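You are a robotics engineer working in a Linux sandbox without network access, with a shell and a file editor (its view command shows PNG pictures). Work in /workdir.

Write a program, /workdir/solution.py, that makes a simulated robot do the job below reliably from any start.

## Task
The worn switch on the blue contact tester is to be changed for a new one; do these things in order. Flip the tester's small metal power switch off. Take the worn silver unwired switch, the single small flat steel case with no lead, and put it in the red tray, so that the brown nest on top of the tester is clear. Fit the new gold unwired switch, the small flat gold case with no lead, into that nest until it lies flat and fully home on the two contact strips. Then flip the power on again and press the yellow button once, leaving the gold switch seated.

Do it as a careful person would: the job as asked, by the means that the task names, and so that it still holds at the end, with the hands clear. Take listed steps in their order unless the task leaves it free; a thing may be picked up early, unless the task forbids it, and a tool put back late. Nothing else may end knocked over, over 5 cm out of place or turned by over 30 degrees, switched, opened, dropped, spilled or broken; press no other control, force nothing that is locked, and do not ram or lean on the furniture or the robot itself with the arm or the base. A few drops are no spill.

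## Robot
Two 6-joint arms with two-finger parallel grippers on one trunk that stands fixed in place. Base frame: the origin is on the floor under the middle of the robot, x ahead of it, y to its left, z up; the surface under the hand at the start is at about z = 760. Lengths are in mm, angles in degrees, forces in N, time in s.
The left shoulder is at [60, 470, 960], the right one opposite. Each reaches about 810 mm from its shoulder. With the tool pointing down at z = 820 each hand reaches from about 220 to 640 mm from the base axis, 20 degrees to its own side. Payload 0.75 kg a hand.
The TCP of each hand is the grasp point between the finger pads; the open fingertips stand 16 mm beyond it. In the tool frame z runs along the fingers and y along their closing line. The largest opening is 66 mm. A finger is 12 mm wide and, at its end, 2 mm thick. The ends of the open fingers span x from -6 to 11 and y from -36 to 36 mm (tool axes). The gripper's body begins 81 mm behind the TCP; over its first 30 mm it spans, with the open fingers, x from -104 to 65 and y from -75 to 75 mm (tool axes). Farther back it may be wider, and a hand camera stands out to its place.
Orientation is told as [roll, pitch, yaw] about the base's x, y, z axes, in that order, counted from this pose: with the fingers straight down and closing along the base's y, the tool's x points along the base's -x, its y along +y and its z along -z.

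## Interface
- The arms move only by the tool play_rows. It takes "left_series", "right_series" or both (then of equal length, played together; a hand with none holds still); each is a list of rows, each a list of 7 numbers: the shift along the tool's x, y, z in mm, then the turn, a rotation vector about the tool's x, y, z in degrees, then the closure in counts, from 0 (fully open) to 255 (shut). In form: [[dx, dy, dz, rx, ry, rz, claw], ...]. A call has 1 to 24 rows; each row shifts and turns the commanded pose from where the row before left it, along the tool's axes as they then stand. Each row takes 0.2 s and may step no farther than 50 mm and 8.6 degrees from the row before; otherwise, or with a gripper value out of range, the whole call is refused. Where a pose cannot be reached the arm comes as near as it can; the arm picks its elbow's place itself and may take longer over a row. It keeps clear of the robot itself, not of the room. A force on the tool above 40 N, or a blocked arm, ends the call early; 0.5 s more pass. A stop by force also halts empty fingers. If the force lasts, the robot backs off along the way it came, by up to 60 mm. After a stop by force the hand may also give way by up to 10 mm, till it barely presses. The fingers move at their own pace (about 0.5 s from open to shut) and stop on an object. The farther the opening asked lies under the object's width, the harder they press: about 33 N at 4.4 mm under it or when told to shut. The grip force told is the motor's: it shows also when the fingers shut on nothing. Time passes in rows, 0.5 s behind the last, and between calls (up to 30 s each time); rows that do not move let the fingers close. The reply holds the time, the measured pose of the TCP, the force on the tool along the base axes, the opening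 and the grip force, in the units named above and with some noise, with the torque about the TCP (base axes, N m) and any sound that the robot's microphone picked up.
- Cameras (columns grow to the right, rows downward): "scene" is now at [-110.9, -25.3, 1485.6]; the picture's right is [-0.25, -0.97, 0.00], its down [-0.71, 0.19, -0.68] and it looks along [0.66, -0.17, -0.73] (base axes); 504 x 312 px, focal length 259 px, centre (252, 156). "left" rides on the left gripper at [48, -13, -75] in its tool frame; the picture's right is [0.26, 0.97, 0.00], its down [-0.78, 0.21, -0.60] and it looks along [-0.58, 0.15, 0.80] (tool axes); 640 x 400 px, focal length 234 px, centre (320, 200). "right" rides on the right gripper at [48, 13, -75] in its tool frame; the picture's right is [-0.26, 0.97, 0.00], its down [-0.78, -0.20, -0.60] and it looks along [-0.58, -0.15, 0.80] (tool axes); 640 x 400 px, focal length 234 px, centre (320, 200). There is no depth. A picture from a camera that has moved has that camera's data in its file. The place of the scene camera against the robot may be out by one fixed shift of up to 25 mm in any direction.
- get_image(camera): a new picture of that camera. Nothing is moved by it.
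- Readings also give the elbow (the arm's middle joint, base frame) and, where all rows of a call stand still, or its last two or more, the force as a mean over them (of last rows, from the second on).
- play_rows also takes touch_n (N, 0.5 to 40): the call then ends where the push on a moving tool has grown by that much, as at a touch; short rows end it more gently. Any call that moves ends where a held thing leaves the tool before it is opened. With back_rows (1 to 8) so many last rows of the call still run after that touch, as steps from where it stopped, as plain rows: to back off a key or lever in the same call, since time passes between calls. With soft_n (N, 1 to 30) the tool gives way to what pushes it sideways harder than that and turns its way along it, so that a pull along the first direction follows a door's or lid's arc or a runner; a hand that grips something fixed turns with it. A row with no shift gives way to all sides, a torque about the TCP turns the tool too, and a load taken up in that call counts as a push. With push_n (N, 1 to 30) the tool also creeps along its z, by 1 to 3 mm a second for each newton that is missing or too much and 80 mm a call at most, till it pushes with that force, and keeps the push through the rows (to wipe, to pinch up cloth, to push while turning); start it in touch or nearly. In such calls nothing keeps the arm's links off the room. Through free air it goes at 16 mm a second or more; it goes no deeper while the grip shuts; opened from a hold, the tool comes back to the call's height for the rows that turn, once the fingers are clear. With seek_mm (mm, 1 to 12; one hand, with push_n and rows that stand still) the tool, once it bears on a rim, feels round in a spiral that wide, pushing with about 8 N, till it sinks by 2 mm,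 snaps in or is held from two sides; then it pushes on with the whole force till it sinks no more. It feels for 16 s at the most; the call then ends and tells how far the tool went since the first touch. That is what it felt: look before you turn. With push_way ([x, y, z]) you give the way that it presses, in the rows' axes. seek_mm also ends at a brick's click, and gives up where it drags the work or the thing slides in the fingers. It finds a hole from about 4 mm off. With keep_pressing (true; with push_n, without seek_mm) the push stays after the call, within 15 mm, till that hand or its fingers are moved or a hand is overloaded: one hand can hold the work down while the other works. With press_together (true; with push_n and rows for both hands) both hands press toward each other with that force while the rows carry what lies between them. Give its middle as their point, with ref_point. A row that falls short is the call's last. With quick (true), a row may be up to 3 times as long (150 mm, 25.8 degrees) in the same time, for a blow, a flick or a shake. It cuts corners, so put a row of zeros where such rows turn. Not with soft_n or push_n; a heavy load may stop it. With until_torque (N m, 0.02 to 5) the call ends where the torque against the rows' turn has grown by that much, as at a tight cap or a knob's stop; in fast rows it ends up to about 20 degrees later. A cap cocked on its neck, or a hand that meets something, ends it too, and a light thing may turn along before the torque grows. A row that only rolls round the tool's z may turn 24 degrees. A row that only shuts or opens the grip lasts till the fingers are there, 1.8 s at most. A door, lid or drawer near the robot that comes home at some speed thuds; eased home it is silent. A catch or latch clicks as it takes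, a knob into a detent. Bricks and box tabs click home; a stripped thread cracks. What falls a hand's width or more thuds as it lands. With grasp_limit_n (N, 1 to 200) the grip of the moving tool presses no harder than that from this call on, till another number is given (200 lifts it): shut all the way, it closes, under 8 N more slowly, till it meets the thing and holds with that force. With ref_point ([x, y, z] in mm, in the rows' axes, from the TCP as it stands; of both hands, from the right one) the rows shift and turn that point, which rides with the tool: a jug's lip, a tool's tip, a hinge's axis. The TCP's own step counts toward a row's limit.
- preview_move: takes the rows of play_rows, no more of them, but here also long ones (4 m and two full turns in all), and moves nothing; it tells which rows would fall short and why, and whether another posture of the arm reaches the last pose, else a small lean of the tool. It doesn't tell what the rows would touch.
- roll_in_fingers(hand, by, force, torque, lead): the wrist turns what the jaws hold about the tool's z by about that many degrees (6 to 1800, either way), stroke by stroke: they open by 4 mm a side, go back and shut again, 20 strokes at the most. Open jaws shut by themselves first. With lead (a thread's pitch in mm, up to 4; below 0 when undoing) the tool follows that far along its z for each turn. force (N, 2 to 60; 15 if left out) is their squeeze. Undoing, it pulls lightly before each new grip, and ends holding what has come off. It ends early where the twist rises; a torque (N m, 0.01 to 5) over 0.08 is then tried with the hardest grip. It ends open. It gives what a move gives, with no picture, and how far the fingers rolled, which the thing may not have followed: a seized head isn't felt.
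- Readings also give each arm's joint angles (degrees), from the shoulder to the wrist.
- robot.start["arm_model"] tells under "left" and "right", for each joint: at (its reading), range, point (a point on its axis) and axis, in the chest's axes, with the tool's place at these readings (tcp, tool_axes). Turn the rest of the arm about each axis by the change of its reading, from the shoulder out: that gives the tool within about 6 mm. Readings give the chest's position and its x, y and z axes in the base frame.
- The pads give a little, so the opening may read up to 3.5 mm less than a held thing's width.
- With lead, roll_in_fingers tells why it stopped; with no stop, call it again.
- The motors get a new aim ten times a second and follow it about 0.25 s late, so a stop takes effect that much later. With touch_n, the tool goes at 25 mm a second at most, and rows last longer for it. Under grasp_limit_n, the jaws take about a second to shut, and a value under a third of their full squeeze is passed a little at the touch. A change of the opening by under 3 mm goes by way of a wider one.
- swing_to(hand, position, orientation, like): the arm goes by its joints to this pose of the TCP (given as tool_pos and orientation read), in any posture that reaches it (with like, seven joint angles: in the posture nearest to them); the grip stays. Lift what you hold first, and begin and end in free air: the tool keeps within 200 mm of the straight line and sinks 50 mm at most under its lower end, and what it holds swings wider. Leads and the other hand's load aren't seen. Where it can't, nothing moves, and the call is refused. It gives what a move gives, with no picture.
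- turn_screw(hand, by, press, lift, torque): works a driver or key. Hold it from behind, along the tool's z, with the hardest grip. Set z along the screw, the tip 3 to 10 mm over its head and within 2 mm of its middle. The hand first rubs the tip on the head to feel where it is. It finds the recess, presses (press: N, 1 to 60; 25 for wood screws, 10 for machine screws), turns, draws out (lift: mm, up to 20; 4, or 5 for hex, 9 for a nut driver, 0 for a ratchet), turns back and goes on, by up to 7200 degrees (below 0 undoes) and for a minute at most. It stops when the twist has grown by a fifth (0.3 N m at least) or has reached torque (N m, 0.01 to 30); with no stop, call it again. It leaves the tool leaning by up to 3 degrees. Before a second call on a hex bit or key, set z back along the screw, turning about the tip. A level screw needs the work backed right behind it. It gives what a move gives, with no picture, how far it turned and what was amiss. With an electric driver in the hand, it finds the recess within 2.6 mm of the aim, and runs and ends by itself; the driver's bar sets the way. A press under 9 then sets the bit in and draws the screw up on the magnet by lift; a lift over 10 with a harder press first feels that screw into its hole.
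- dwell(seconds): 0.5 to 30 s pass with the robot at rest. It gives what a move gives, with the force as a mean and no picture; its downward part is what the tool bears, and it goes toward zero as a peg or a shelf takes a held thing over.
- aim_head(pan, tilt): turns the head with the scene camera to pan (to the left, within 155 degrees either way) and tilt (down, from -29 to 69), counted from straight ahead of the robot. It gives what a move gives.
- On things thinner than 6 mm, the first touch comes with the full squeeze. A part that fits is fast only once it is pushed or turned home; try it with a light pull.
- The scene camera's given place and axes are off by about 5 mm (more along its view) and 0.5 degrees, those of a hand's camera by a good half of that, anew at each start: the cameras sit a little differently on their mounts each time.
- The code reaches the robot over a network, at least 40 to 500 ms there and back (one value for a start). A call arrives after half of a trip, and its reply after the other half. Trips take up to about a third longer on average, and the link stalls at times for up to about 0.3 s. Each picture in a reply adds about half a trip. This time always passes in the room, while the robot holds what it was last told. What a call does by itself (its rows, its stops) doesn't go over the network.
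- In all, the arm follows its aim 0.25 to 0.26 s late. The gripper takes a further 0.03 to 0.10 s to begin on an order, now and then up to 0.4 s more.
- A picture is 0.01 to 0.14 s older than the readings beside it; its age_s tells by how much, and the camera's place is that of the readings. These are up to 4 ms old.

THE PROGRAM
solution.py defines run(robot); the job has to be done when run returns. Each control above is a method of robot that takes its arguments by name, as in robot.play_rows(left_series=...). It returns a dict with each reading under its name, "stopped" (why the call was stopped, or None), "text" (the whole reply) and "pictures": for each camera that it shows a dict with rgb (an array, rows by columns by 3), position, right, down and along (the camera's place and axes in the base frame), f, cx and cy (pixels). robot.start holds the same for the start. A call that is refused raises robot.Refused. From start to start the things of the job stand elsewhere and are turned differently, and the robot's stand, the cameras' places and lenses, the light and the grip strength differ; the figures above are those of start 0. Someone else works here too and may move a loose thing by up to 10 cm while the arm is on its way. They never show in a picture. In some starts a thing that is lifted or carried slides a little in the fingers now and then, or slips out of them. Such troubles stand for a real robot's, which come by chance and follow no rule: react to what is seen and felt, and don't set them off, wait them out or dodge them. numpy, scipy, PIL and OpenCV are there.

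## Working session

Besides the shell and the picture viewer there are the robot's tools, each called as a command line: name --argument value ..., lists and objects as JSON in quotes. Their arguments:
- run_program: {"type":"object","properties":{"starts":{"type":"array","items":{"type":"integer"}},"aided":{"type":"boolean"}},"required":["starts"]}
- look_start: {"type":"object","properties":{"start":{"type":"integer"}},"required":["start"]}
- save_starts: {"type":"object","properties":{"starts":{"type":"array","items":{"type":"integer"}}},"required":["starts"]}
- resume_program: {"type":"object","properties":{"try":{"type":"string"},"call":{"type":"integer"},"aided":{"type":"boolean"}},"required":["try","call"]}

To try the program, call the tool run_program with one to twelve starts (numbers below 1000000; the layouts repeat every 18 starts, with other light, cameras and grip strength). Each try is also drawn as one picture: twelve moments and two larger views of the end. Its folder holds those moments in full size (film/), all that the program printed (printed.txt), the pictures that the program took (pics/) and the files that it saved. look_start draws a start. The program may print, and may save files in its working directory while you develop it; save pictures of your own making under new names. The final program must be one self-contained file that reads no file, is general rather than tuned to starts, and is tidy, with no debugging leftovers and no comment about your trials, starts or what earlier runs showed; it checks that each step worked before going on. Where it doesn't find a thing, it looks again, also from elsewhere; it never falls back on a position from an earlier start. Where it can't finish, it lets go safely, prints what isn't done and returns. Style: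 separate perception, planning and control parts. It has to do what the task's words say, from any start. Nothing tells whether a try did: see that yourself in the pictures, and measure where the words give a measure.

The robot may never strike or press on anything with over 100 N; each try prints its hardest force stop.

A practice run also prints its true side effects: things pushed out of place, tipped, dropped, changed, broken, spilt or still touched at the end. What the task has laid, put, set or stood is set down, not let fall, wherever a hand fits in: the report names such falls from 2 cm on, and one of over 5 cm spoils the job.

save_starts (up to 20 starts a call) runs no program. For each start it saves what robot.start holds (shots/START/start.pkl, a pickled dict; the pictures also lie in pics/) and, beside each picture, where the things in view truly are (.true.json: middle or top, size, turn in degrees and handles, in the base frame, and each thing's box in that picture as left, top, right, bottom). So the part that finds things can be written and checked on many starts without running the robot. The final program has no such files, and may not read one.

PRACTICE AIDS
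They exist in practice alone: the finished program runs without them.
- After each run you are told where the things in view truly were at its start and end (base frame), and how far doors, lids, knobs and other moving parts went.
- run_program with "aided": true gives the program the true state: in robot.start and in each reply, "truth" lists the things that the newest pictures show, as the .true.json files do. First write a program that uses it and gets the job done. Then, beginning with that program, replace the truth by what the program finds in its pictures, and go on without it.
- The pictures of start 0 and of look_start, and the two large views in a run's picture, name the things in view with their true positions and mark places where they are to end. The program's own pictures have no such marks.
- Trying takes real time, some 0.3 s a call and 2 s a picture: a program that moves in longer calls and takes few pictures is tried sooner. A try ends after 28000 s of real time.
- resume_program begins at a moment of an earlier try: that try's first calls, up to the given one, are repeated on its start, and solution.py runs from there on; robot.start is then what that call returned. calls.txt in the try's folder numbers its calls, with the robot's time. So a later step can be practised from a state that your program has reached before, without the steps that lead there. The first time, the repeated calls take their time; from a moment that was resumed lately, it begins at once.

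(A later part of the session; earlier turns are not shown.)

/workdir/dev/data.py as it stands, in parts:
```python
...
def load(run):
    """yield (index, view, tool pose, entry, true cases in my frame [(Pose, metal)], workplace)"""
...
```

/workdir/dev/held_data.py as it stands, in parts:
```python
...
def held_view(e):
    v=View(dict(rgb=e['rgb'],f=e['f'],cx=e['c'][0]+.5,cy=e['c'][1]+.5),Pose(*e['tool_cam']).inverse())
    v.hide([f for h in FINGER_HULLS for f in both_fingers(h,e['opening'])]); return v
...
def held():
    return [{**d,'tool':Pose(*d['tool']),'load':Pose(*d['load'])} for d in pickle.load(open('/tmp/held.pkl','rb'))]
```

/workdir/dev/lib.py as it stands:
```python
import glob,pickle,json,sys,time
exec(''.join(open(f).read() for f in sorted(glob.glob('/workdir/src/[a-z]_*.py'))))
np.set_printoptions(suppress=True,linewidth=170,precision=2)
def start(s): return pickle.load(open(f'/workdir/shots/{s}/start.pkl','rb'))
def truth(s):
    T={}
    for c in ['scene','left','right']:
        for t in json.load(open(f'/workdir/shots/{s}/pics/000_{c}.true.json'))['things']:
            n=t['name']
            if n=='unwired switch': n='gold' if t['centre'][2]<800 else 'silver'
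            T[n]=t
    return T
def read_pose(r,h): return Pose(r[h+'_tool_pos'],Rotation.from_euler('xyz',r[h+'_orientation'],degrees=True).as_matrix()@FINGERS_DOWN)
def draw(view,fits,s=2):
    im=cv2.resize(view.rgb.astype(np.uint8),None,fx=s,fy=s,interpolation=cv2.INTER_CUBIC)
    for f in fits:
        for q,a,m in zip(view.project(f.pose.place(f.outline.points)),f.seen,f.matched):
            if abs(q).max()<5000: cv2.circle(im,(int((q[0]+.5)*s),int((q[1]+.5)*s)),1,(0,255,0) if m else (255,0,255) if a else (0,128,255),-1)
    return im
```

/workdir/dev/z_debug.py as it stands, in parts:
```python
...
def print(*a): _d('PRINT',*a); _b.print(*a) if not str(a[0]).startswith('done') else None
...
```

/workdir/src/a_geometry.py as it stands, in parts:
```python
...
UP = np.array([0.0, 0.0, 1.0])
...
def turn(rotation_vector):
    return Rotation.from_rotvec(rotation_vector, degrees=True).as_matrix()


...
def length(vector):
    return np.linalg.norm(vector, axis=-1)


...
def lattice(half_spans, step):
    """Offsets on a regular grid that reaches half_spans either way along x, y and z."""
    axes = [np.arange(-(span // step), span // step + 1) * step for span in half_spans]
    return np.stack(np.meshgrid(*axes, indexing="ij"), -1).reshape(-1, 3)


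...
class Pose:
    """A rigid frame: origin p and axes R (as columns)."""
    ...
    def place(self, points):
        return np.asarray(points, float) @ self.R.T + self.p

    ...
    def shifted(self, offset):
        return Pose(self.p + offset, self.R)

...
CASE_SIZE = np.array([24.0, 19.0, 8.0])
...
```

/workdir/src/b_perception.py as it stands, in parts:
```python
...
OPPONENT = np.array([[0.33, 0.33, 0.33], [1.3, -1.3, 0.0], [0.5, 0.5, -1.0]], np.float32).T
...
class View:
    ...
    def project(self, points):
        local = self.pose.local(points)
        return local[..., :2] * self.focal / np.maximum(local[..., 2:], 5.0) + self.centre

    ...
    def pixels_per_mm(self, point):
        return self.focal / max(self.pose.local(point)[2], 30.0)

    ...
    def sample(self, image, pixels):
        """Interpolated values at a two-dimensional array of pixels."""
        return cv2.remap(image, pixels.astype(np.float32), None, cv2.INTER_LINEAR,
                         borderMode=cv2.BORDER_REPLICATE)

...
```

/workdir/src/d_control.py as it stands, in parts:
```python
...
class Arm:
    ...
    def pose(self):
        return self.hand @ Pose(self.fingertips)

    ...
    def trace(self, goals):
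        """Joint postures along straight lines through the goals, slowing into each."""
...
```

View /workdir/dev/a.png

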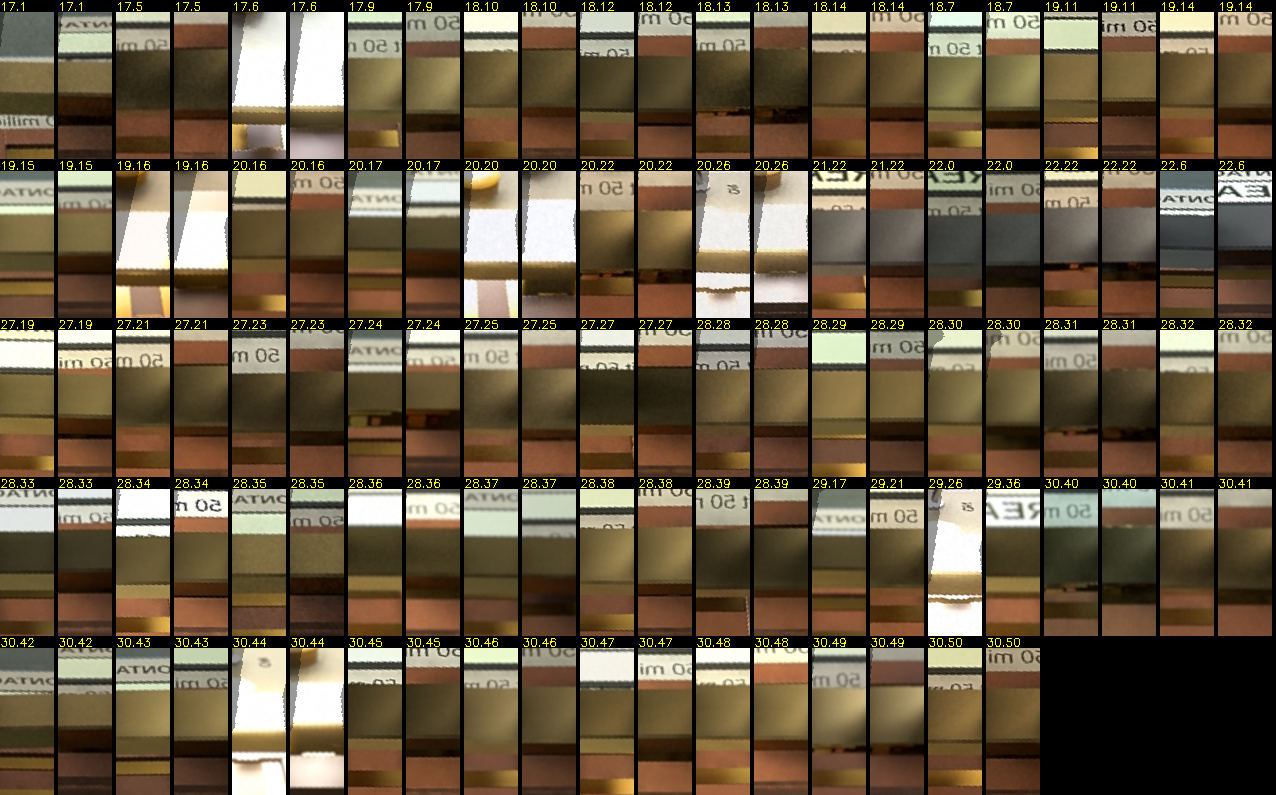

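```bash
cd /workdir && cat > dev/t52.py <<'EOF'
exec(open('/workdir/dev/held_data.py').read())
D=held()
P=dict(k=0.05,lam=4.0,cx=0.012,cz=0.04,ct=0.012,far=0.0,near=-0.2,bot=0.3,w=(1.3,0.8,0.6),gap=1.2,top=8.0)
for a in sys.argv[1:]:
    if '=' in a: k,v=a.split('='); P[k]=eval(v)
def new_fit(view,load):
    half=CASE_SIZE[:2]@abs(load.R[1,1::-1])/2
    axes=np.column_stack([np.cross([0,1,0],load.R[:,2]),[0,1,0],load.R[:,2]])   # x away from the camera
    mid=load.place(4*UP)*[1,0,1]
    steps=lattice((7,0,4),0.25); best=(-np.inf,)
    # profile across the edges
    s=(mid-view.pose.p)*[1,0,1]; s/=length(s); ac=np.cross([0,1,0],s); us=np.arange(-30,30,0.2)
    px=view.project(mid+us[:,None,None]*ac+lattice((0,5,0),1.0))
    col=view.sample(view.log@OPPONENT,px); sc=view.pixels_per_mm(mid)
    slope=gaussian_filter1d(col,P['gap']/sc/0.2,axis=0,order=1)/0.2/sc
    edge=length(slope.mean(1)); rough=length(view.sample(view.detail,px)).mean(1)
    def u_of(p):
        r=p-view.pose.p; return (r@ac)/(r@s)*((mid-view.pose.p)@s)
    for t in np.arange(-24,25,3):
        R=turn([0,t,0]); c=mid+steps
        sec=np.array([[half+P['far'],0,P['top']-4],[-half-P['near'],0,P['top']-4],[-half,0,-4+P['bot']]])@(R@axes).T
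        u=u_of(c[:,None]+sec); e=np.interp(u,us,edge)
        inner=u[:,:1]+(u[:,1:2]-u[:,:1])*np.linspace(0.2,0.8,9)
        r=np.interp(inner,us,rough).mean(1)
        score=(e/(e+P['k']))@P['w']-P['lam']*r-abs(steps)@[P['cx'],0,P['cz']]-P['ct']*abs(t)
        if score.max()>best[0]: best=(score.max(),Pose(c[score.argmax()],R@load.R)@Pose(-4*UP))
    return best
rows=[]
for d in D:
    if d['run'][:3] in('017',) and d['run'].endswith('t1'): continue
    v=held_view(d['e']); 
    if d['k']==0: load=d['load']
    sc,fit=new_fit(v,load); load=fit; c=d['tool']@fit; raw=c.p.copy(); cam=d['tool'].place(v.pose.p); sl=(cam-c.p)/(cam-c.p)[2]
    if d['true'] is not None:
        t=d['true'][:3]; old=d['old']
        rows.append((d['run'],d['i'],d['lean'],*(raw-t),*((raw+sl*(t[2]-raw[2]))-t)[:2],*(old-t),*((old+sl*(t[2]-old[2]))-t)[:2],c.tilt,d['true'][3],sc))
    if 'v' in sys.argv and (abs(fit.p-d['load'].p).max()>2.5 or c.tilt>7): print(d['run'],d['i'],d['k'],d['load'].p,fit.p,f'{sc:.2f} t{c.tilt:.0f}',raw,d['old'],d['true'])
A=np.array([r[3:] for r in rows]); print(len(A))
for n,sl in(('new raw',slice(0,3)),('new @z',slice(3,5)),('old raw',slice(5,8)),('old @z',slice(8,10))):
    print(n,'med',np.median(A[:,sl],0),'p80',np.percentile(abs(A[:,sl]),80,axis=0),'p95',np.percentile(abs(A[:,sl]),95,axis=0),'max',abs(A[:,sl]).max(0))
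print('tilt',np.percentile(A[:,10],[50,90,100]),np.percentile(A[:,11],[50,90,100]),'score',np.percentile(A[:,12],[0,5,50]))
if 'w' in sys.argv:
    for r in rows:
        if max(abs(np.array(r[6:8])))>2 or abs(r[5])>2.5: print(r[:3],np.array(r[3:]))
EOF
python3 dev/t52.py v w | cut -c1-200
```

```text
018_start13 21 1 [ 4.2  0.  19.5] [ 0.41  0.   19.36] 1.96 t15 [3.39 1.26 7.33] [0.7 0.8 7.6] [0. 2. 7. 1.]
019_start15 23 2 [ 6.  0. 22.] [ 4.16  0.   21.71] 1.93 t9 [ 1.28 -0.29 -1.45] [ 0.4 -0.4 -1.8] [ 0.  0. -2.  1.]
020_start20 20 2 [ 6.   0.  21.3] [ 3.09  0.   21.64] 1.59 t7 [ 0.05 -3.5   1.06] [ 0.4 -4.2  1. ] [ 0. -2.  0.  0.]
020_start20 21 3 [ 6.   0.  21.3] [ 0.21  0.   21.69] 1.60 t16 [-1.7  -1.5   2.11] [-1.4 -4.2  0.2] [-2.  3.  0.  0.]
020_start20 23 5 [ 6.   0.  21.3] [-2.37  0.   21.85] 1.47 t28 [ 0.26 -1.14  2.27] [ 0.6  4.1 -2.6] [0. 6. 0. 2.]
020_start20 29 0 [ 1.4  0.  18.7] [ 3.76  0.   18.56] 1.74 t9 [ 1.44  2.54 21.59] [ 1.7  1.9 21.1] [ 1.  2. 21.  5.]
020_start22 15 0 [ 4.3  0.  20. ] [ 3.42  0.   19.96] 1.91 t9 [-1.68  1.99 17.61] [-1.8  1.8 17.1] [-3.  2. 18.  2.]
020_start22 16 1 [ 4.3  0.  20. ] [ 2.92  0.   19.96] 2.09 t9 [ 1.72  0.28 10.15] [ 1.2 -0.   9.1] [ 0.  1. 11.  2.]
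020_start22 17 2 [ 4.3  0.  20. ] [ 6.26  0.   17.24] 1.75 t2 [-1.87  0.35 -0.32] [-1.4  1.1 -3. ] [ 0.  1. -2.  0.]
020_start22 18 3 [ 4.3  0.  20. ] [ 5.76  0.   17.24] 1.95 t2 [ 1.94 -0.33  0.68] [ 3.  -0.4 -0.1] [ 3.  0. -1.  0.]
020_start22 19 4 [ 4.3  0.  20. ] [ 6.26  0.   17.24] 2.06 t3 [-1.97 -0.03 -0.38] [-0.1  0.1 -2.1] [-1.  1. -2.  1.]
020_start26 23 2 [ 6.4  0.  22.3] [ 3.53  0.   22.5 ] 1.62 t7 [ 0.95 -0.2  -1.07] [ 1.  -0.6 -2. ] [ 1.  1. -2.  1.]
022_start22 16 1 [ 1.3  0.  19.3] [-2.37  0.   20.79] 2.14 t5 [ 2.62 -0.    6.69] [ 0.6 -1.2  7.8] [  2.   1.   6. 179.]
022_start22 17 2 [ 1.3  0.  19.3] [-2.37  0.   21.79] 2.00 t6 [ 1.98  1.29 -2.73] [ 0.3  0.3 -0.7] [  1.   2.  -2. 180.]
022_start6 23 2 [ 6.1  0.  22.4] [ 1.2   0.   22.64] 2.06 t19 [ 8.88 -1.82 -0.93] [ 4.4 -2.5  1.4] [ 6. -1. -1. 11.]
022_start6 24 3 [ 6.1  0.  22.4] [ 0.49  0.   22.68] 2.12 t22 [ 3.77 -3.31  0.94] [ 1.4 -3.9 -0.8] [ 0. -3.  0. 11.]
022_start6 25 4 [ 6.1  0.  22.4] [ 0.49  0.   22.68] 2.18 t22 [3.42 1.15 1.25] [ 3.  1. -0.] [ 0.  2.  0. 11.]
022_start6 26 5 [ 6.1  0.  22.4] [ 0.49  0.   22.43] 2.15 t21 [-0.95 -0.34  3.39] [ 0.8 -0.1  1.3] [-4.  0.  2. 10.]
022_start6 93 0 [ 4.8  0.  20.1] [ 3.96  0.   20.31] 2.14 t8 [-2.18  2.12 16.74] [-2.   1.6 17.1] [-3.  2. 16.  1.]
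022_start6 94 1 [ 4.8  0.  20.1] [ 1.84  0.   20.42] 2.04 t18 [1.44 0.58 7.94] [-1.4  0.4  7.2] [-1.  1.  7.  0.]
022_start6 95 2 [ 4.8  0.  20.1] [ 2.8   0.   20.15] 2.00 t15 [ 1.35  0.2  -1.02] [-0.4  0.6 -1.7] [ 0.  1. -2.  1.]
027_start19 20 1 [ 4.8  0.  20.5] [ 2.75  0.   20.51] 2.06 t11 [0.02 1.96 0.57] [-1.6  1.8 -0.1] None
027_start19 21 2 [ 4.8  0.  20.5] [ 3.    0.   20.51] 2.16 t12 [ 2.05 -1.02 -0.71] [ 0.7 -1.6 -1.3] None
027_start21 16 1 [ 4.   0.  20.5] [ 3.83  0.   16.74] 1.83 t6 [-1.29 -1.3  12.77] [-0.  -1.8  9.1] None
027_start21 17 2 [ 4.   0.  20.5] [ 5.25  0.   16.75] 2.08 t0 [-2.69  0.66 -0.08] [ 0.2  0.1 -3.7] None
027_start24 28 1 [ 6.2  0.  21.1] [ 2.95  0.   19.9 ] 1.90 t15 [ 0.98  0.29 10.18] [1.1 1.1 8.6] None
027_start27 24 2 [ 4.5  0.  20.3] [ 2.87  0.   20.09] 2.08 t9 [-0.5   0.69 -2.65] [-0.5  0.8 -3.4] None
028_start30 17 2 [ 2.2  0.  19.8] [-2.3   0.   19.26] 1.74 t19 [ 6.93 -1.42 -1.13] [ 3.1 -0.5 -2.1] None
028_start30 18 3 [ 2.2  0.  19.8] [-1.51  0.   15.21] 1.71 t22 [ 3.48 -0.8   2.82] [ 0.2 -0.8 -1. ] None
028_start31 25 1 [ 1.9  0.  19.3] [-1.39  0.   18.91] 1.84 t15 [ 3.42 -1.09  6.64] [0.9 0.4 6.3] None
028_start31 26 2 [ 1.9  0.  19.3] [-1.64  0.   21.91] 1.53 t15 [ 3.18 -3.14 -4.78] [ 0.3 -1.6 -2.6] None
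028_start31 27 3 [ 1.9  0.  19.3] [-3.14  0.   24.66] 1.59 t15 [ 5.36 -2.36 -7.65] [ 0.2 -0.7 -1.2] None
028_start34 21 4 [ 4.2  0.  20.8] [ 2.58  0.   21.16] 2.01 t9 [ 4.91  0.55 -0.78] [ 3.   0.4 -0.3] None
028_start35 23 2 [ 3.  0. 21.] [ 1.45  0.   20.99] 1.97 t13 [ 1.43 -0.09 -1.29] [ 0.3 -0.7 -2. ] None
028_start36 22 3 [ 6.2  0.  21.1] [ 3.33  0.   21.23] 1.88 t9 [ 4.41  0.07 -1.38] [-0.3 -0.6 -0.3] None
028_start38 16 1 [ 4.   0.  21.2] [ 2.62  0.   20.99] 1.99 t8 [0.7  1.25 7.07] [0.3 1.3 6.8] None
029_start17 62 1 [ 6.6  0.  19.3] [ 4.85  0.   19.67] 1.86 t11 [-2.72  2.99  7.52] [-3.6  2.9  7.1] [-5.  3.  8. 10.]
029_start17 128 0 [ 8.   0.  21.7] [ 5.32  0.   21.81] 1.40 t2 [-0.73 -2.14 23.51] [-0.6 -1.1 24.1] [-1. -3. 22.  5.]
029_start21 26 1 [ 2.2  0.  19.1] [ 2.53  0.   16.58] 1.91 t6 [-0.08 -1.66 10.73] [ 0.6 -0.6  8.2] [ 0. -1.  8.  1.]
029_start26 18 0 [ 3.9  0.  20.3] [ 1.34  0.   20.33] 1.47 t9 [-2.63 -4.46 21.11] [-3.4 -3.4 20.8] [-3. -2. 20.  2.]
029_start26 75 0 [ 2.8  0.  20. ] [ 4.02  0.   19.58] 1.91 t11 [-1.68  0.74 28.36] [-3.   0.3 29.5] [ 0.  1. 27. 10.]
029_start26 76 1 [ 2.8  0.  20. ] [ 4.27  0.   19.58] 1.96 t11 [1.79 4.05 7.13] [0.8 3.2 8.4] [ 4.  5.  6. 10.]
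029_start26 95 0 [ 6.5  0.  20. ] [12.69  0.   19.18] 1.57 t18 [-1.14  5.75 18.09] [-0.5  6.6 18.8] [-2. -1. 25.  5.]
029_start26 96 1 [ 6.5  0.  20. ] [ 9.91  0.   18.49] 1.64 t30 [ 2.45 -3.49  7.78] [ 2.6 -3.1  8.1] [ 2. -8. 12.  5.]
029_start36 45 0 [ 5.2  0.  20.5] [ 2.83  0.   20.63] 1.93 t9 [ 0.44  0.42 21.14] [-0.9 -0.1 20.9] [-2.  1. 20.  0.]
029_start36 58 0 [ 2.9  0.  20.5] [ 1.03  0.   19.63] 1.89 t8 [-1.43  3.77 21.3 ] [-0.9  4.1 20.5] [-1.  4. 21. 11.]
029_start36 59 1 [ 2.9  0.  20.5] [ 0.53  0.   19.88] 1.95 t9 [-4.9   1.55  7.77] [-4.4  1.9  7.8] [-5.  2.  7. 11.]
029_start36 116 0 [ 4.4  0.  19.5] [-1.76  0.   19.59] 1.89 t6 [ 0.5  -5.71 24.62] [ 0.5 -6.  24.8] [ 0. -4. 25.  7.]
029_start36 117 1 [ 4.4  0.  19.5] [-2.01  0.   19.59] 1.65 t6 [-3.22 -1.29  7.88] [-3.2 -1.3  8. ] [-4.  1.  8.  7.]
030_start41 17 1 [ 4.1  0.  20.8] [ 5.14  0.   17.3 ] 1.76 t2 [-0.85 -0.16 13.42] [ 0.1 -0.5  9.9] None
030_start41 18 2 [ 4.1  0.  20.8] [ 7.56  0.   15.29] 1.51 t3 [-2.79  0.64  3.13] [ 1.   0.2 -1.9] None
030_start42 52 2 [ 6.   0.  22.3] [ 2.88  0.   23.  ] 2.03 t7 [10.3  -0.56 -0.76] [ 1.4  0.  -6.7] None
030_start42 63 3 [ 6.7  0.  21.7] [ 4.45  0.   22.32] 1.82 t12 [ 7.51 -2.43 -1.95] [ 0.4 -3.3  0.1] None
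030_start42 64 4 [ 6.7  0.  21.7] [ 4.25  0.   22.38] 1.87 t15 [ 6.79  0.55 -1.9 ] [ 0.9 -0.5 -0.5] None
030_start43 21 1 [ 3.5  0.  18.8] [ 2.7   0.   19.06] 1.99 t12 [2.53 0.14 8.32] [1.2 0.5 8.1] None
030_start43 22 2 [ 3.5  0.  18.8] [ 2.   0.  19.1] 1.98 t15 [ 3.14 -1.51 -1.9 ] [ 2.  -1.7 -2.2] None
030_start43 23 3 [ 3.5  0.  18.8] [ 2.7   0.   19.06] 1.97 t12 [ 3.8  -0.22 -2.3 ] [ 1.4 -0.2 -0.3] None
030_start44 23 2 [ 7.   0.  21.6] [ 4.07  0.   21.95] 1.73 t4 [ 1.59 -4.49 -2.49] [ 1.3 -5.1 -1.8] None
030_start44 24 3 [ 7.   0.  21.6] [ 2.63  0.   22.05] 1.95 t6 [ 1.59 -2.76 -1.86] [ 0.6 -1.  -0.8] None
030_start44 34 3 [ 4.3  0.  20.9] [ 1.55  0.   21.52] 2.06 t12 [ 7.54 -0.66 -0.33] [ 3.1 -1.   1. ] None
030_start44 35 4 [ 4.3  0.  20.9] [ 0.15  0.   21.64] 1.99 t18 [ 3.97 -1.1   0.71] [ 0.8 -1.6  1.4] None
030_start44 36 5 [ 4.3  0.  20.9] [ 0.65  0.   21.89] 2.19 t18 [ 1.91 -1.83 -0.54] [ 0.8 -1.8 -1.1] None
030_start44 37 6 [ 4.3  0.  20.9] [-0.1   0.   21.89] 2.14 t18 [ 1.62 -1.06 -0.64] [-0.4 -1.  -1. ] None
030_start44 47 2 [ 5.2  0.  19.7] [ 3.81  0.   19.85] 2.08 t7 [3.02 0.9  0.07] [ 1.4 -0.5 -0.5] None
030_start44 54 0 [ 6.4  0.  19.4] [ 6.09  0.   19.69] 1.81 t9 [ 0.34 -0.6  22.14] [-0.4 -0.7 22. ] None
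030_start44 55 1 [ 6.4  0.  19.4] [ 6.34  0.   19.69] 2.20 t9 [ 0.11  0.4  10.1 ] [-1.3  0.2  9.5] None
030_start44 56 2 [ 6.4  0.  19.4] [ 6.59  0.   19.69] 2.04 t10 [ 2.7  -0.06 -1.37] [ 3.1 -0.5 -1. ] None
030_start44 57 3 [ 6.4  0.  19.4] [ 5.84  0.   19.94] 2.23 t9 [ 0.59  1.38 -1.27] [ 0.1  1.4 -0.8] None
030_start47 22 2 [ 6.1  0.  20.5] [ 3.32  0.   19.9 ] 1.73 t15 [ 4.38 -1.77 -1.42] [ 2.4 -1.8 -2.4] None
030_start47 23 3 [ 6.1  0.  20.5] [ 4.57  0.   16.9 ] 1.87 t15 [ 1.13 -0.81  1.25] [ 0.2 -1.  -1.3] None
030_start48 18 3 [ 3.   0.  20.1] [-2.86  0.   18.64] 1.81 t28 [ 7.64 -1.56 -1.01] [ 2.2 -2.6 -1. ] None
030_start48 19 4 [ 3.   0.  20.1] [-1.61  0.   14.89] 1.84 t28 [3.51 1.88 2.66] [ 0.1  1.  -1. ] None
177
new raw med [ 0.45 -0.42  0.21] p80 [1.35 0.84 1.36] p95 [2.31 1.5  2.17] max [3.77 7.14 6.91]
new @z med [ 0.53 -0.35] p80 [1.22 0.79] p95 [2.46 1.95] max [ 5.42 15.73]
old raw med [ 0.5 -0.6  0.1] p80 [1.5 1.2 1.3] p95 [2.4  2.   2.42] max [4.8 7.6 6.2]
old @z med [ 0.51 -0.52] p80 [1.3  1.08] p95 [2.13 1.86] max [ 3.68 15.66]
tilt [ 2.84  8.98 29.92] [  1.  11. 180.] score [0.96 1.57 1.93]
('018_start13', 21, 0.0) [ 3.39 -0.74  0.33  3.56 -0.7   0.7  -1.2   0.6   1.01 -1.13 14.93  1.    1.96]
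('018_start14', 21, 8.0) [ 0.79 -0.1   2.25  2.22  0.22  1.8  -0.2  -0.3   1.61 -0.24  2.66  1.    1.93]
('019_start11', 22, 16.0) [ 1.94 -0.54  0.1   2.02 -0.53  2.   -0.7   0.2   2.18 -0.67  0.17  1.    1.76]
('019_start14', 21, 8.0) [ 0.82 -0.73  1.91  2.01 -0.47  0.8  -0.9   2.1   2.12 -0.62  2.53  1.    1.88]
('020_start20', 20, 15.0) [ 0.05 -1.5   1.06  0.2  -2.48  0.4  -2.2   1.    0.54 -3.12  6.95  0.    1.59]
('020_start20', 21, 15.0) [ 0.3  -4.5   2.11  0.63 -6.57  0.6  -7.2   0.2   0.63 -7.4  16.36  0.    1.6 ]
('020_start20', 23, 15.0) [ 0.26 -7.14  2.27  0.59 -9.4   0.6  -1.9  -2.6   0.23  0.68 27.54  2.    1.47]
('020_start26', 21, 31.0) [ 0.57 -0.51  1.13  0.78 -2.16  0.   -1.1   0.3   0.06 -1.54  1.24  3.    1.53]
('020_start26', 23, 31.0) [-0.05 -1.2   0.93  0.14 -2.6   0.   -1.6   0.    0.   -1.6   7.04  1.    1.62]
('022_start6', 23, 32.0) [ 2.88 -0.82  0.07  3.01 -0.8  -1.6  -1.5   2.4   2.31 -1.04 19.37 11.    2.06]
('022_start6', 24, 32.0) [ 3.77 -0.31  0.94  5.3  -0.13  1.4  -0.9  -0.8   0.1  -1.05 21.95 11.    2.12]
('022_start6', 25, 32.0) [ 3.42 -0.85  1.25  5.42 -0.61  3.   -1.   -0.    3.   -1.   21.62 11.    2.18]
('022_start6', 26, 32.0) [ 3.05 -0.34  1.39  5.26 -0.05  4.8  -0.1  -0.7   3.68 -0.25 21.47 10.    2.15]
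('022_start6', 94, 24.0) [ 2.44 -0.42  0.94  3.53 -0.24 -0.4  -0.6   0.2  -0.17 -0.56 17.89  0.    2.04]
('022_start6', 95, 24.0) [ 1.35 -0.8   0.98  2.48 -0.64 -0.4  -0.4   0.3  -0.05 -0.35 15.26  1.    2.  ]
('029_start21', 26, 0.0) [-0.08 -0.66  2.73  1.31 -0.34  0.6   0.4   0.2   0.7   0.42  6.5   1.    1.91]
('029_start21', 49, 0.0) [-1.04 -0.24  3.2   0.49  0.11  0.7   0.8   1.6   1.46  0.97  2.34 10.    1.93]
('029_start21', 50, 0.0) [ 0.96 -0.63  2.79  2.43 -0.32 -0.1   0.5   1.3   0.58  0.64  3.24 11.    1.82]
('029_start26', 18, 31.0) [ 0.37 -2.46  1.11  0.58 -4.18 -0.4  -1.4   0.8  -0.25 -2.64  9.22  2.    1.47]
('029_start26', 62, 32.0) [2.74 0.19 0.84 3.97 0.36 1.6  0.1  0.6  2.49 0.22 6.15 0.   1.97]
('029_start26', 95, 32.0) [ 0.86  6.75 -6.91 -0.5  15.73  1.5   7.6  -6.2   0.28 15.66 18.14  5.    1.57]
('029_start26', 96, 32.0) [ 0.45  4.51 -4.22 -0.5  10.39  0.6   4.9  -3.9  -0.28 10.33 29.92  5.    1.64]
('029_start36', 45, 16.0) [ 2.44 -0.58  1.14  3.42 -0.38  1.1  -1.1   0.9   1.87 -0.94  8.72  0.    1.93]
('029_start36', 72, 16.0) [ 1.97 -1.01  0.56  2.45 -0.91  1.2  -1.1   0.4   1.55 -1.03  5.64  1.    2.07]
('029_start36', 117, 16.0) [ 0.78 -2.29 -0.12  0.76 -2.18  0.8  -2.3   0.    0.8  -2.3   6.08  7.    1.65]
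```

```bash
cd /workdir && for o in "cx=9 cz=9 ct=9" "cz=9 ct=9" "cz=0.1 ct=0.03 cx=0.04" "cz=0.1 ct=0.03 cx=0.08" "cz=0.15 ct=0.05 cx=0.06 w=(1.3,0.8,0.3)" "cz=0.15 ct=0.05 cx=0.06 w=(1.3,0.8,0.6) far=-0.4" "cz=0.15 ct=0.05 cx=0.06 w=(1.3,0.8,0.6) far=0.4" "cz=0.15 ct=0.05 cx=0.06 w=(1.3,0.8,0.6) near=0.4"; do echo "$o"; python3 dev/t52.py $o | grep new; done
```

```text
cx=9 cz=9 ct=9
new raw med [ 0.18 -0.35 -0.06] p80 [1.32 0.95 1.27] p95 [1.97 1.59 2.01] max [3.08 4.24 4.33]
new @z med [ 0.05 -0.36] p80 [1.38 0.83] p95 [2.29 1.95] max [4.95 7.37]
cz=9 ct=9
new raw med [ 0.37 -0.43  0.14] p80 [1.05 0.82 1.33] p95 [1.82 1.3  2.09] max [4.58 4.84 2.61]
new @z med [ 0.42 -0.4 ] p80 [0.95 0.8 ] p95 [1.93 1.22] max [7.74 7.43]
cz=0.1 ct=0.03 cx=0.04
new raw med [ 0.38 -0.42  0.13] p80 [1.1  0.82 1.27] p95 [1.76 1.24 1.92] max [2.69 3.99 2.23]
new @z med [ 0.45 -0.4 ] p80 [1.   0.77] p95 [1.78 1.22] max [3.5  6.16]
cz=0.1 ct=0.03 cx=0.08
new raw med [ 0.37 -0.41  0.13] p80 [1.12 0.84 1.28] p95 [1.75 1.29 1.95] max [2.43 3.68 2.39]
new @z med [ 0.42 -0.4 ] p80 [0.94 0.77] p95 [1.79 1.43] max [3.5  6.01]
cz=0.15 ct=0.05 cx=0.06 w=(1.3,0.8,0.3)
new raw med [ 0.31 -0.43  0.07] p80 [1.01 0.84 1.27] p95 [1.71 1.28 1.95] max [2.83 3.99 2.23]
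new @z med [ 0.38 -0.39] p80 [0.93 0.78] p95 [1.63 1.35] max [3.5  6.16]
cz=0.15 ct=0.05 cx=0.06 w=(1.3,0.8,0.6) far=-0.4
new raw med [ 0.48 -0.45  0.14] p80 [1.16 0.85 1.27] p95 [1.97 1.34 2.03] max [4.37 4.81 2.55]
new @z med [ 0.55 -0.43] p80 [1.11 0.81] p95 [1.84 1.49] max [7.98 7.33]
cz=0.15 ct=0.05 cx=0.06 w=(1.3,0.8,0.6) far=0.4
new raw med [ 0.22 -0.36  0.04] p80 [1.   0.82 1.27] p95 [1.62 1.5  1.99] max [2.62 3.75 2.23]
new @z med [ 0.26 -0.38] p80 [0.97 0.8 ] p95 [1.79 1.23] max [3.5  5.84]
cz=0.15 ct=0.05 cx=0.06 w=(1.3,0.8,0.6) near=0.4
new raw med [ 0.45 -0.44  0.1 ] p80 [1.07 0.84 1.24] p95 [1.95 1.34 1.93] max [2.78 4.84 2.61]
new @z med [ 0.47 -0.39] p80 [0.98 0.79] p95 [2.04 1.55] max [3.87 7.43]
```

```bash
cd /workdir && cat > dev/t53.py <<'EOF'
exec(open('/workdir/dev/held_data.py').read())
D=held()
P=dict(k=0.1,lam=4.0,cx=0.06,cz=0.15,ct=0.05,far=0.2,near=0.0,bot=0.0,w=(1.3,0.8,0.3),gap=1.5,tilts=(0,),chain=1)
for a in sys.argv[1:]:
    if '=' in a: k,v=a.split('='); P[k]=eval(v)
def new_fit(view,load):
    up=load.R[:,2]; away=np.cross([0,1,0],up); depth=CASE_SIZE[:2]@abs(load.R[1,1::-1])
    section=(np.array([[.5,.5],[-.5,.5],[-.5,-.5],[-.25,.5],[0,.5],[.25,.5]])*[depth,8]+[[P['far'],0],[P['near'],0],[0,P['bot']],[0,0],[0,0],[0,0]])@[away,up]
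    mid=load.place(4*UP); slides=lattice((7,0,4),0.25); best=(-np.inf,)
    a,b=view.project([mid,mid+[0,1,0]]); normal=(b-a)[::-1]*[1,-1]/length(b-a)*P['gap']
    for t in P['tilts']:
        R=turn([0,t,0]); lines=((section@R.T)[:,None]+lattice((0,5,0),1.0)).reshape(-1,3)
        px=view.project(mid+slides[:,None]+lines)
        steps=(view.sample(view.detail,px+normal)-view.sample(view.detail,px-normal)).reshape(len(slides),6,-1,3)
        e=length(steps[:,:3].mean(2)); r=length(steps[:,3:]).mean((1,2))
        score=(e/(e+P['k']))@P['w']-P['lam']*r-abs(slides)@[P['cx'],0,P['cz']]-P['ct']*abs(t)
        if score.max()>best[0]: best=(score.max(),Pose(mid+slides[score.argmax()],R@load.R)@Pose(-4*UP))
    return best
rows=[];T=[]
rng=np.random.default_rng(0)
for d in D:
    if d['run']=='017_start1' or d['true'] is None: continue
    v=held_view(d['e']); 
    if d['k']==0 or not P['chain']: load=d['load'].shifted([rng.choice([-1,1])*P.get('slide',0),0,0])
    sc,fit=new_fit(v,load); load=fit; c=d['tool']@fit; raw=c.p.copy(); cam=d['tool'].place(v.pose.p); sl=(cam-c.p)/(cam-c.p)[2]
    t=d['true'][:3]; ax=0 if abs(sl[0])>abs(sl[1]) else 1
    rows.append((*(raw-t),*((raw+sl*(t[2]-raw[2]))-t)[:2],sc))
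    if t[2]<=0: T.append([(raw+sl*(z-raw[2])-t)[ax] for z in(raw[2],-1,np.clip(raw[2],-2,0),-1.5,np.clip(raw[2],-2,-1),t[2])])
A=np.array(rows); T=np.array(T)
for n,B in(('raw',A[:,:3]),('@z',A[:,3:5]),('touch',T)):
    print(n,len(B),'med',np.median(B,0),'p80',np.percentile(abs(B),80,axis=0),'p95',np.percentile(abs(B),95,axis=0),'max',abs(B).max(0))
EOF
for o in "" "tilts=range(-18,19,6) ct=0.03" "slide=4" "slide=4 cx=0.03" "cx=0.03" "cx=0.04 cz=0.1 lam=2" "cx=0.04 cz=0.1 lam=2 slide=4" "k=0.2" "k=0.05"; do echo "== $o"; python3 dev/t53.py $o; done
```

```text
== 
raw 177 med [ 0.22 -0.36  0.07] p80 [0.95 0.85 1.24] p95 [1.51 1.79 1.84] max [3.29 3.84 2.33]
@z 177 med [ 0.23 -0.4 ] p80 [0.94 0.83] p95 [1.65 1.57] max [3.51 3.94]
touch 48 med [ 0.28 -0.42  0.12 -0.13  0.06  0.06] p80 [1.32 1.21 1.19 0.98 1.21 0.96] p95 [1.89 3.25 1.92 3.86 3.25 1.86] max [2.2  4.88 3.94 5.36 4.88 3.94]
== tilts=range(-18,19,6) ct=0.03
raw 177 med [ 0.25 -0.35  0.07] p80 [1.02 0.84 1.24] p95 [1.79 1.51 2.12] max [3.29 4.06 4.18]
@z 177 med [ 0.25 -0.37] p80 [1.01 0.81] p95 [1.67 1.47] max [3.51 6.58]
touch 48 med [ 0.37 -0.35  0.17 -0.08  0.17  0.1 ] p80 [1.31 1.22 1.27 1.13 1.17 0.99] p95 [1.93 2.84 1.82 3.61 2.84 2.19] max [4.06 7.27 6.29 7.76 7.27 6.29]
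== slide=4
raw 177 med [ 0.2  -0.31  0.1 ] p80 [1.02 0.82 1.36] p95 [1.61 1.69 2.01] max [4.96 5.03 3.22]
@z 177 med [ 0.25 -0.36] p80 [0.98 0.79] p95 [1.8  1.43] max [6.15 7.97]
touch 48 med [ 0.28 -0.39  0.12 -0.13  0.06  0.06] p80 [1.26 1.22 1.12 0.89 1.17 0.96] p95 [1.89 3.25 1.92 3.86 3.25 1.86] max [2.2  4.88 3.94 5.36 4.88 3.94]
== slide=4 cx=0.03
raw 177 med [ 0.25 -0.33  0.14] p80 [0.98 0.82 1.28] p95 [1.56 1.56 1.99] max [3.29 3.84 3.22]
@z 177 med [ 0.28 -0.39] p80 [0.95 0.83] p95 [1.61 1.7 ] max [3.51 3.94]
touch 48 med [ 0.28 -0.42  0.12 -0.1   0.06  0.06] p80 [1.32 1.22 1.19 0.98 1.21 0.89] p95 [2.02 3.23 2.07 3.8  3.23 2.01] max [2.2  4.88 3.94 5.36 4.88 3.94]
== cx=0.03
raw 177 med [ 0.26 -0.36  0.1 ] p80 [0.95 0.82 1.26] p95 [1.51 1.78 1.84] max [3.29 3.84 2.33]
@z 177 med [ 0.28 -0.4 ] p80 [0.88 0.87] p95 [1.61 1.7 ] max [3.51 3.94]
touch 48 med [ 0.28 -0.42  0.12 -0.1   0.06  0.06] p80 [1.32 1.22 1.19 0.98 1.21 0.89] p95 [2.02 3.23 2.07 3.8  3.23 2.01] max [2.2  4.88 3.94 5.36 4.88 3.94]
== cx=0.04 cz=0.1 lam=2
raw 177 med [ 0.23 -0.35  0.1 ] p80 [0.98 0.84 1.26] p95 [1.49 1.79 1.86] max [3.29 8.23 8.34]
@z 177 med [ 0.25 -0.41] p80 [0.96 0.82] p95 [1.67 1.77] max [ 3.51 18.57]
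touch 48 med [ 0.28 -0.46  0.09 -0.08  0.06  0.06] p80 [1.09 1.2  1.13 0.96 1.11 0.94] p95 [1.81 3.69 2.27 4.33 3.69 2.27] max [2.2  4.88 3.94 5.36 4.88 3.94]
== cx=0.04 cz=0.1 lam=2 slide=4
raw 177 med [ 0.22 -0.33  0.14] p80 [0.99 0.82 1.34] p95 [1.51 1.8  2.01] max [4.96 5.03 3.22]
@z 177 med [ 0.26 -0.38] p80 [0.98 0.81] p95 [2.01 1.7 ] max [6.15 7.97]
touch 48 med [ 0.31 -0.46  0.09 -0.1   0.07  0.07] p80 [1.09 1.2  1.13 0.96 1.11 0.95] p95 [1.81 3.69 2.27 4.33 3.69 2.27] max [2.2  4.88 3.94 5.36 4.88 3.94]
== k=0.2
raw 177 med [ 0.23 -0.35  0.1 ] p80 [0.98 0.85 1.24] p95 [1.93 1.79 1.9 ] max [3.29 3.84 4.86]
@z 177 med [ 0.26 -0.4 ] p80 [0.95 0.83] p95 [1.67 1.77] max [3.81 8.85]
touch 48 med [ 0.28 -0.42  0.13 -0.1   0.06  0.07] p80 [1.36 1.22 1.25 0.98 1.21 1.02] p95 [1.99 4.12 2.78 4.74 4.12 2.78] max [2.27 4.57 3.62 5.22 4.57 3.62]
== k=0.05
raw 177 med [ 0.22 -0.35  0.03] p80 [0.98 0.85 1.26] p95 [1.48 1.78 1.88] max [3.29 3.84 2.33]
@z 177 med [ 0.23 -0.39] p80 [0.93 0.83] p95 [1.61 1.47] max [3.51 4.25]
touch 48 med [ 0.2  -0.46  0.12 -0.1   0.06  0.01] p80 [1.24 1.25 1.18 0.98 1.21 0.84] p95 [1.84 2.31 1.53 3.03 2.31 1.41] max [2.44 5.2  4.25 5.68 5.2  4.25]
```

```bash
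cd /workdir && python3 - <<'EOF'
import re,glob,numpy as np
np.set_printoptions(precision=1,suppress=True,linewidth=200)
rows=[]
for f in sorted(glob.glob('runs/0[23][078]_start*/trace.txt')):
    L=open(f).read().split('\n'); seat=False
    for n,l in enumerate(L):
        if l.startswith('SEAT'): seat=True
        if l.startswith('LET_GO') or l.startswith('UNB'): seat=False
        if seat and l.startswith('  touch'):
            m=re.search(r'tip\[(.*?)\] h(\S+) l(\d+).*miss \[(.*?)\]',L[n-1]); k=n-1
            while 'press' in L[k]: k-=1
            b=re.search(r'miss \[(.*?)\]',L[k]); a=re.search(r'tip\[(.*?)\]',L[n+1]); c=re.search(r'correct \[(.*?)\]','\n'.join(L[n+1:n+4]))
            if not(m and b and a and c): continue
            f3=lambda s:np.array(s.split(),float)
            rows.append((float(m[3]),float(m[2]),*f3(b[1])[:2],*f3(m[4])[:2],*(f3(a[1])-f3(m[1])),*f3(c[1])))
A=np.array(rows); A=np.c_[A,A[:,4:6]+A[:,6:8]+A[:,9:11]]
print('lean head | before xy | pressed xy | eased dxyz | corr xyz | total xy')
for lo,hi in((0,5),(5,13),(13,21),(21,29),(29,40)):
    B=A[(A[:,0]>=lo)&(A[:,0]<hi)]; print(len(B),B.mean(0),'\n   sd',B.std(0))
EOF
sed -n '/^SEAT/,/^LET_GO/p' runs/030_start48/trace.txt | head -50 | cut -c1-170
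```

```text
lean head | before xy | pressed xy | eased dxyz | corr xyz | total xy
12 [ 0.9  2.2  0.  -0.2  0.2  0.2  0.3 -0.3  0.1 -0.1 -0.2  0.1  0.5 -0.2] 
   sd [0.5 2.6 0.4 0.3 0.5 0.6 0.5 0.3 0.6 0.2 0.3 0.4 0.8 0.7]
15 [ 7.9 -6.2  0.1 -0.2  0.3 -0.   0.1 -0.2 -0.1 -0.1  0.   0.1  0.3 -0.2] 
   sd [ 0.2 21.9  0.7  0.5  0.6  0.6  0.5  0.3  0.3  0.1  0.2  0.2  1.   0.8]
15 [ 15.7 -23.5  -0.2  -0.1   0.2   0.   -0.1  -0.    0.4  -0.   -0.    0.1   0.   -0. ] 
   sd [ 0.6 38.9  0.5  0.5  0.9  0.7  0.5  0.7  0.6  0.2  0.2  0.2  1.2  1.2]
9 [24.1 -0.8 -0.   0.3  0.7 -0.5  0.2 -0.2  0.7 -0.   0.  -0.   0.8 -0.7] 
   sd [0.6 2.3 0.4 0.4 0.4 0.6 0.3 0.4 1.3 0.2 0.1 0.1 0.6 0.7]
20 [ 31.9 -12.8   0.2   0.    0.7  -0.4   0.1  -0.3   0.3  -0.    0.1   0.    0.7  -0.7] 
   sd [ 0.4 31.3  0.5  0.4  0.6  0.7  0.6  0.7  0.6  0.2  0.2  0.2  0.7  0.9]
SEAT
   move t96.4 l tip[-2.8 -1.3 26.4] h0 l7 w23.0 miss [-2.1 -1.2 -3.7]  
 look#15 l tip[-3.3 -1.1 25.7] h0 l7 w23.0
  correct [ 0.1 -0.6  0.3] [ 0.2  0.2 -0. ] doubt 5
  held [ 3.   0.  20.1] -> [ 1.7 -0.2 19.5] [-0.   0.3  0.1]  [-1.5 -1.8 22.7] y90.2 t1.2 
   move t98.3 l tip[-1.7  0.3  8.1] h-0 l7 w23.0 miss [ 0.3  0.1 -3.2]  
   move nudge t99.2 l tip[-1.5  2.4  8.7] h-0 l7 w23.0 miss [ 0.5  2.  -2.6]
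   move nudge t100.1 l tip[-2.  -0.2 11.5] h-0 l7 w23.0 miss [-0.1 -0.6  0.2]
 look#16 l tip[-2.6 -0.2 11.4] h-0 l7 w23.0
  correct [-0.1  0.  -0.2] [-0.  0. -0.] doubt 5
  held [ 1.7 -0.2 19.5] -> [ 1.3 -0.1 19. ] [-0.  -0.6  0. ]  [-0.7 -0.2  8.5] y89.9 t0.3 
   move nudge t101.5 l tip[-2.3 -0.3  8.2] h-0 l7 w23.0 miss [-0.1 -0.6  0.5]
   move t102.6 l tip[-2.5 -0.2  1.1] h-0 l7 w23.0 miss [-0.4 -0.3  0.3] {'press': 6.0} [16.5, -14.9, 3.7]
  touch 0.0
 look#17 l tip[-2.8 -0.3  0.8] h-0 l8 w23.0
  correct [-0.1  0.3 -0.1] [ 0.  -0.   0.1] doubt 5
  held [ 1.3 -0.1 19. ] -> [ 1.9 -0.4 19. ] [-0.  -0.   0.3]  [-1.5 -0.5 -2.1] y89.9 t1.2 
   move nudge t105.9 l tip[-2.2  2.4  3.8] h-0 l7 w23.0 miss [-1.3  1.9 -2.9]
   move nudge t106.8 l tip[-1.7  2.   4.7] h-0 l7 w23.0 miss [-0.9  1.5 -2. ]
   move nudge t107.7 l tip[1.6 0.4 9. ] h-0 l8 w23.0 miss [ 2.2 -0.2  2.3]
   move nudge t108.6 l tip[ 0.7 -0.6  7.6] h-0 l8 w23.0 miss [ 1.3 -1.   0.9]
   move nudge t109.5 l tip[-0.7  1.   4.8] h-0 l8 w23.0 miss [-0.1  0.5 -1.9]
   move t110.6 l tip[ 0.9 -0.7  0.7] h-0 l8 w23.0 miss [ 1.5 -1.2  1. ] {'press': 6.0} [-16.6, 15.2, 7.0]
  touch 0.3029812628727768
 look#18 l tip[ 1.6 -1.4  0.4] h-0 l8 w23.0
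  correct [-0.2 -0.1  0.4] [-0.1 -0.1 -0.1] doubt 5
  held [ 2.5 -0.6 17.8] -> [ 2.5 -1.  17.9] [-0.   0.2  0.4]  [ 2.2 -2.6 -1. ] y89.3 t1.0 
   move nudge t114.0 l tip[-0.2 -0.6  9.2] h-0 l7 w23.0 miss [ 0.4 -1.8  2.7]
   move nudge t114.8 l tip[ 1.4  0.3 10.5] h-0 l7 w23.0 miss [ 2.  -0.9  4. ]
   move nudge t115.7 l tip[-0.5  1.9  7. ] h-0 l7 w23.0 miss [0.2 0.6 0.5]
   move t116.8 l tip[-0.4  1.9  1.3] h-0 l8 w23.0 miss [-0.   0.8  1.8] {'press': 6.0} [16.2, -13.5, 5.7]
  touch 0.09965004410810252
 look#19 l tip[-1.   1.9  1.1] h-0 l8 w23.0
  correct [ 0.1 -0.1 -0.2] [-0. -0.  0.] doubt 4
  held [ 2.7 -1.1 17.5] -> [ 2.2 -0.9 18.1] [ 0.   0.2 -0.1]  [ 0.1  1.  -1. ] y89.3 t0.8 
LET_GO
SEAT
   move t148.0 l tip[-2.2  0.8 22.9] h-0 l7 w23.0 miss [-1.4  0.7 -7. ]  
 look#26 l tip[-2.7  1.  23. ] h-0 l7 w23.0
  correct [ 0.2 -0.9  0.1] [ 0.3  0.2 -0. ] doubt 4
  held [ 2.9  0.  20. ] -> [ 2.  -0.3 20. ] [ 0.1  0.4 -0.6]  [-1.1 -0.  19.3] y90.6 t1.3 
   move t149.8 l tip[-3.8  0.7 11.2] h-0 l7 w23.0 miss [-2.2  0.5 -0.6]  
   move nudge t150.8 l tip[-1.2  0.6 11.7] h0 l8 w23.0 miss [ 0.3  0.5 -0.1]
 look#27 l tip[-0.8  0.9 11.8] h-0 l8 w23.0
  correct [-0.2  0.1 -0. ] [ 0.1 -0.1  0.1] doubt 4
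  held [ 2.  -0.3 20. ] -> [ 2.  -0.6 20. ] [ 0.   0.2 -0. ]  [0.6 0.5 8. ] y90.8 t0.8 
   move nudge t152.2 l tip[-1.9  1.7  6.2] h-0 l8 w23.0 miss [-0.5  1.2 -2.5]
   move nudge t153.2 l tip[-3.  -0.2  8.5] h-0 l8 w23.0 miss [-1.5 -0.6 -0.3]
   move nudge t154.1 l tip[-0.4 -0.1  9.7] h-1 l8 w23.0 miss [ 1.  -0.6  0.9]
   move nudge t155.0 l tip[-2.   1.1  7.5] h-1 l8 w23.0 miss [-0.5  0.6 -1.3]
```

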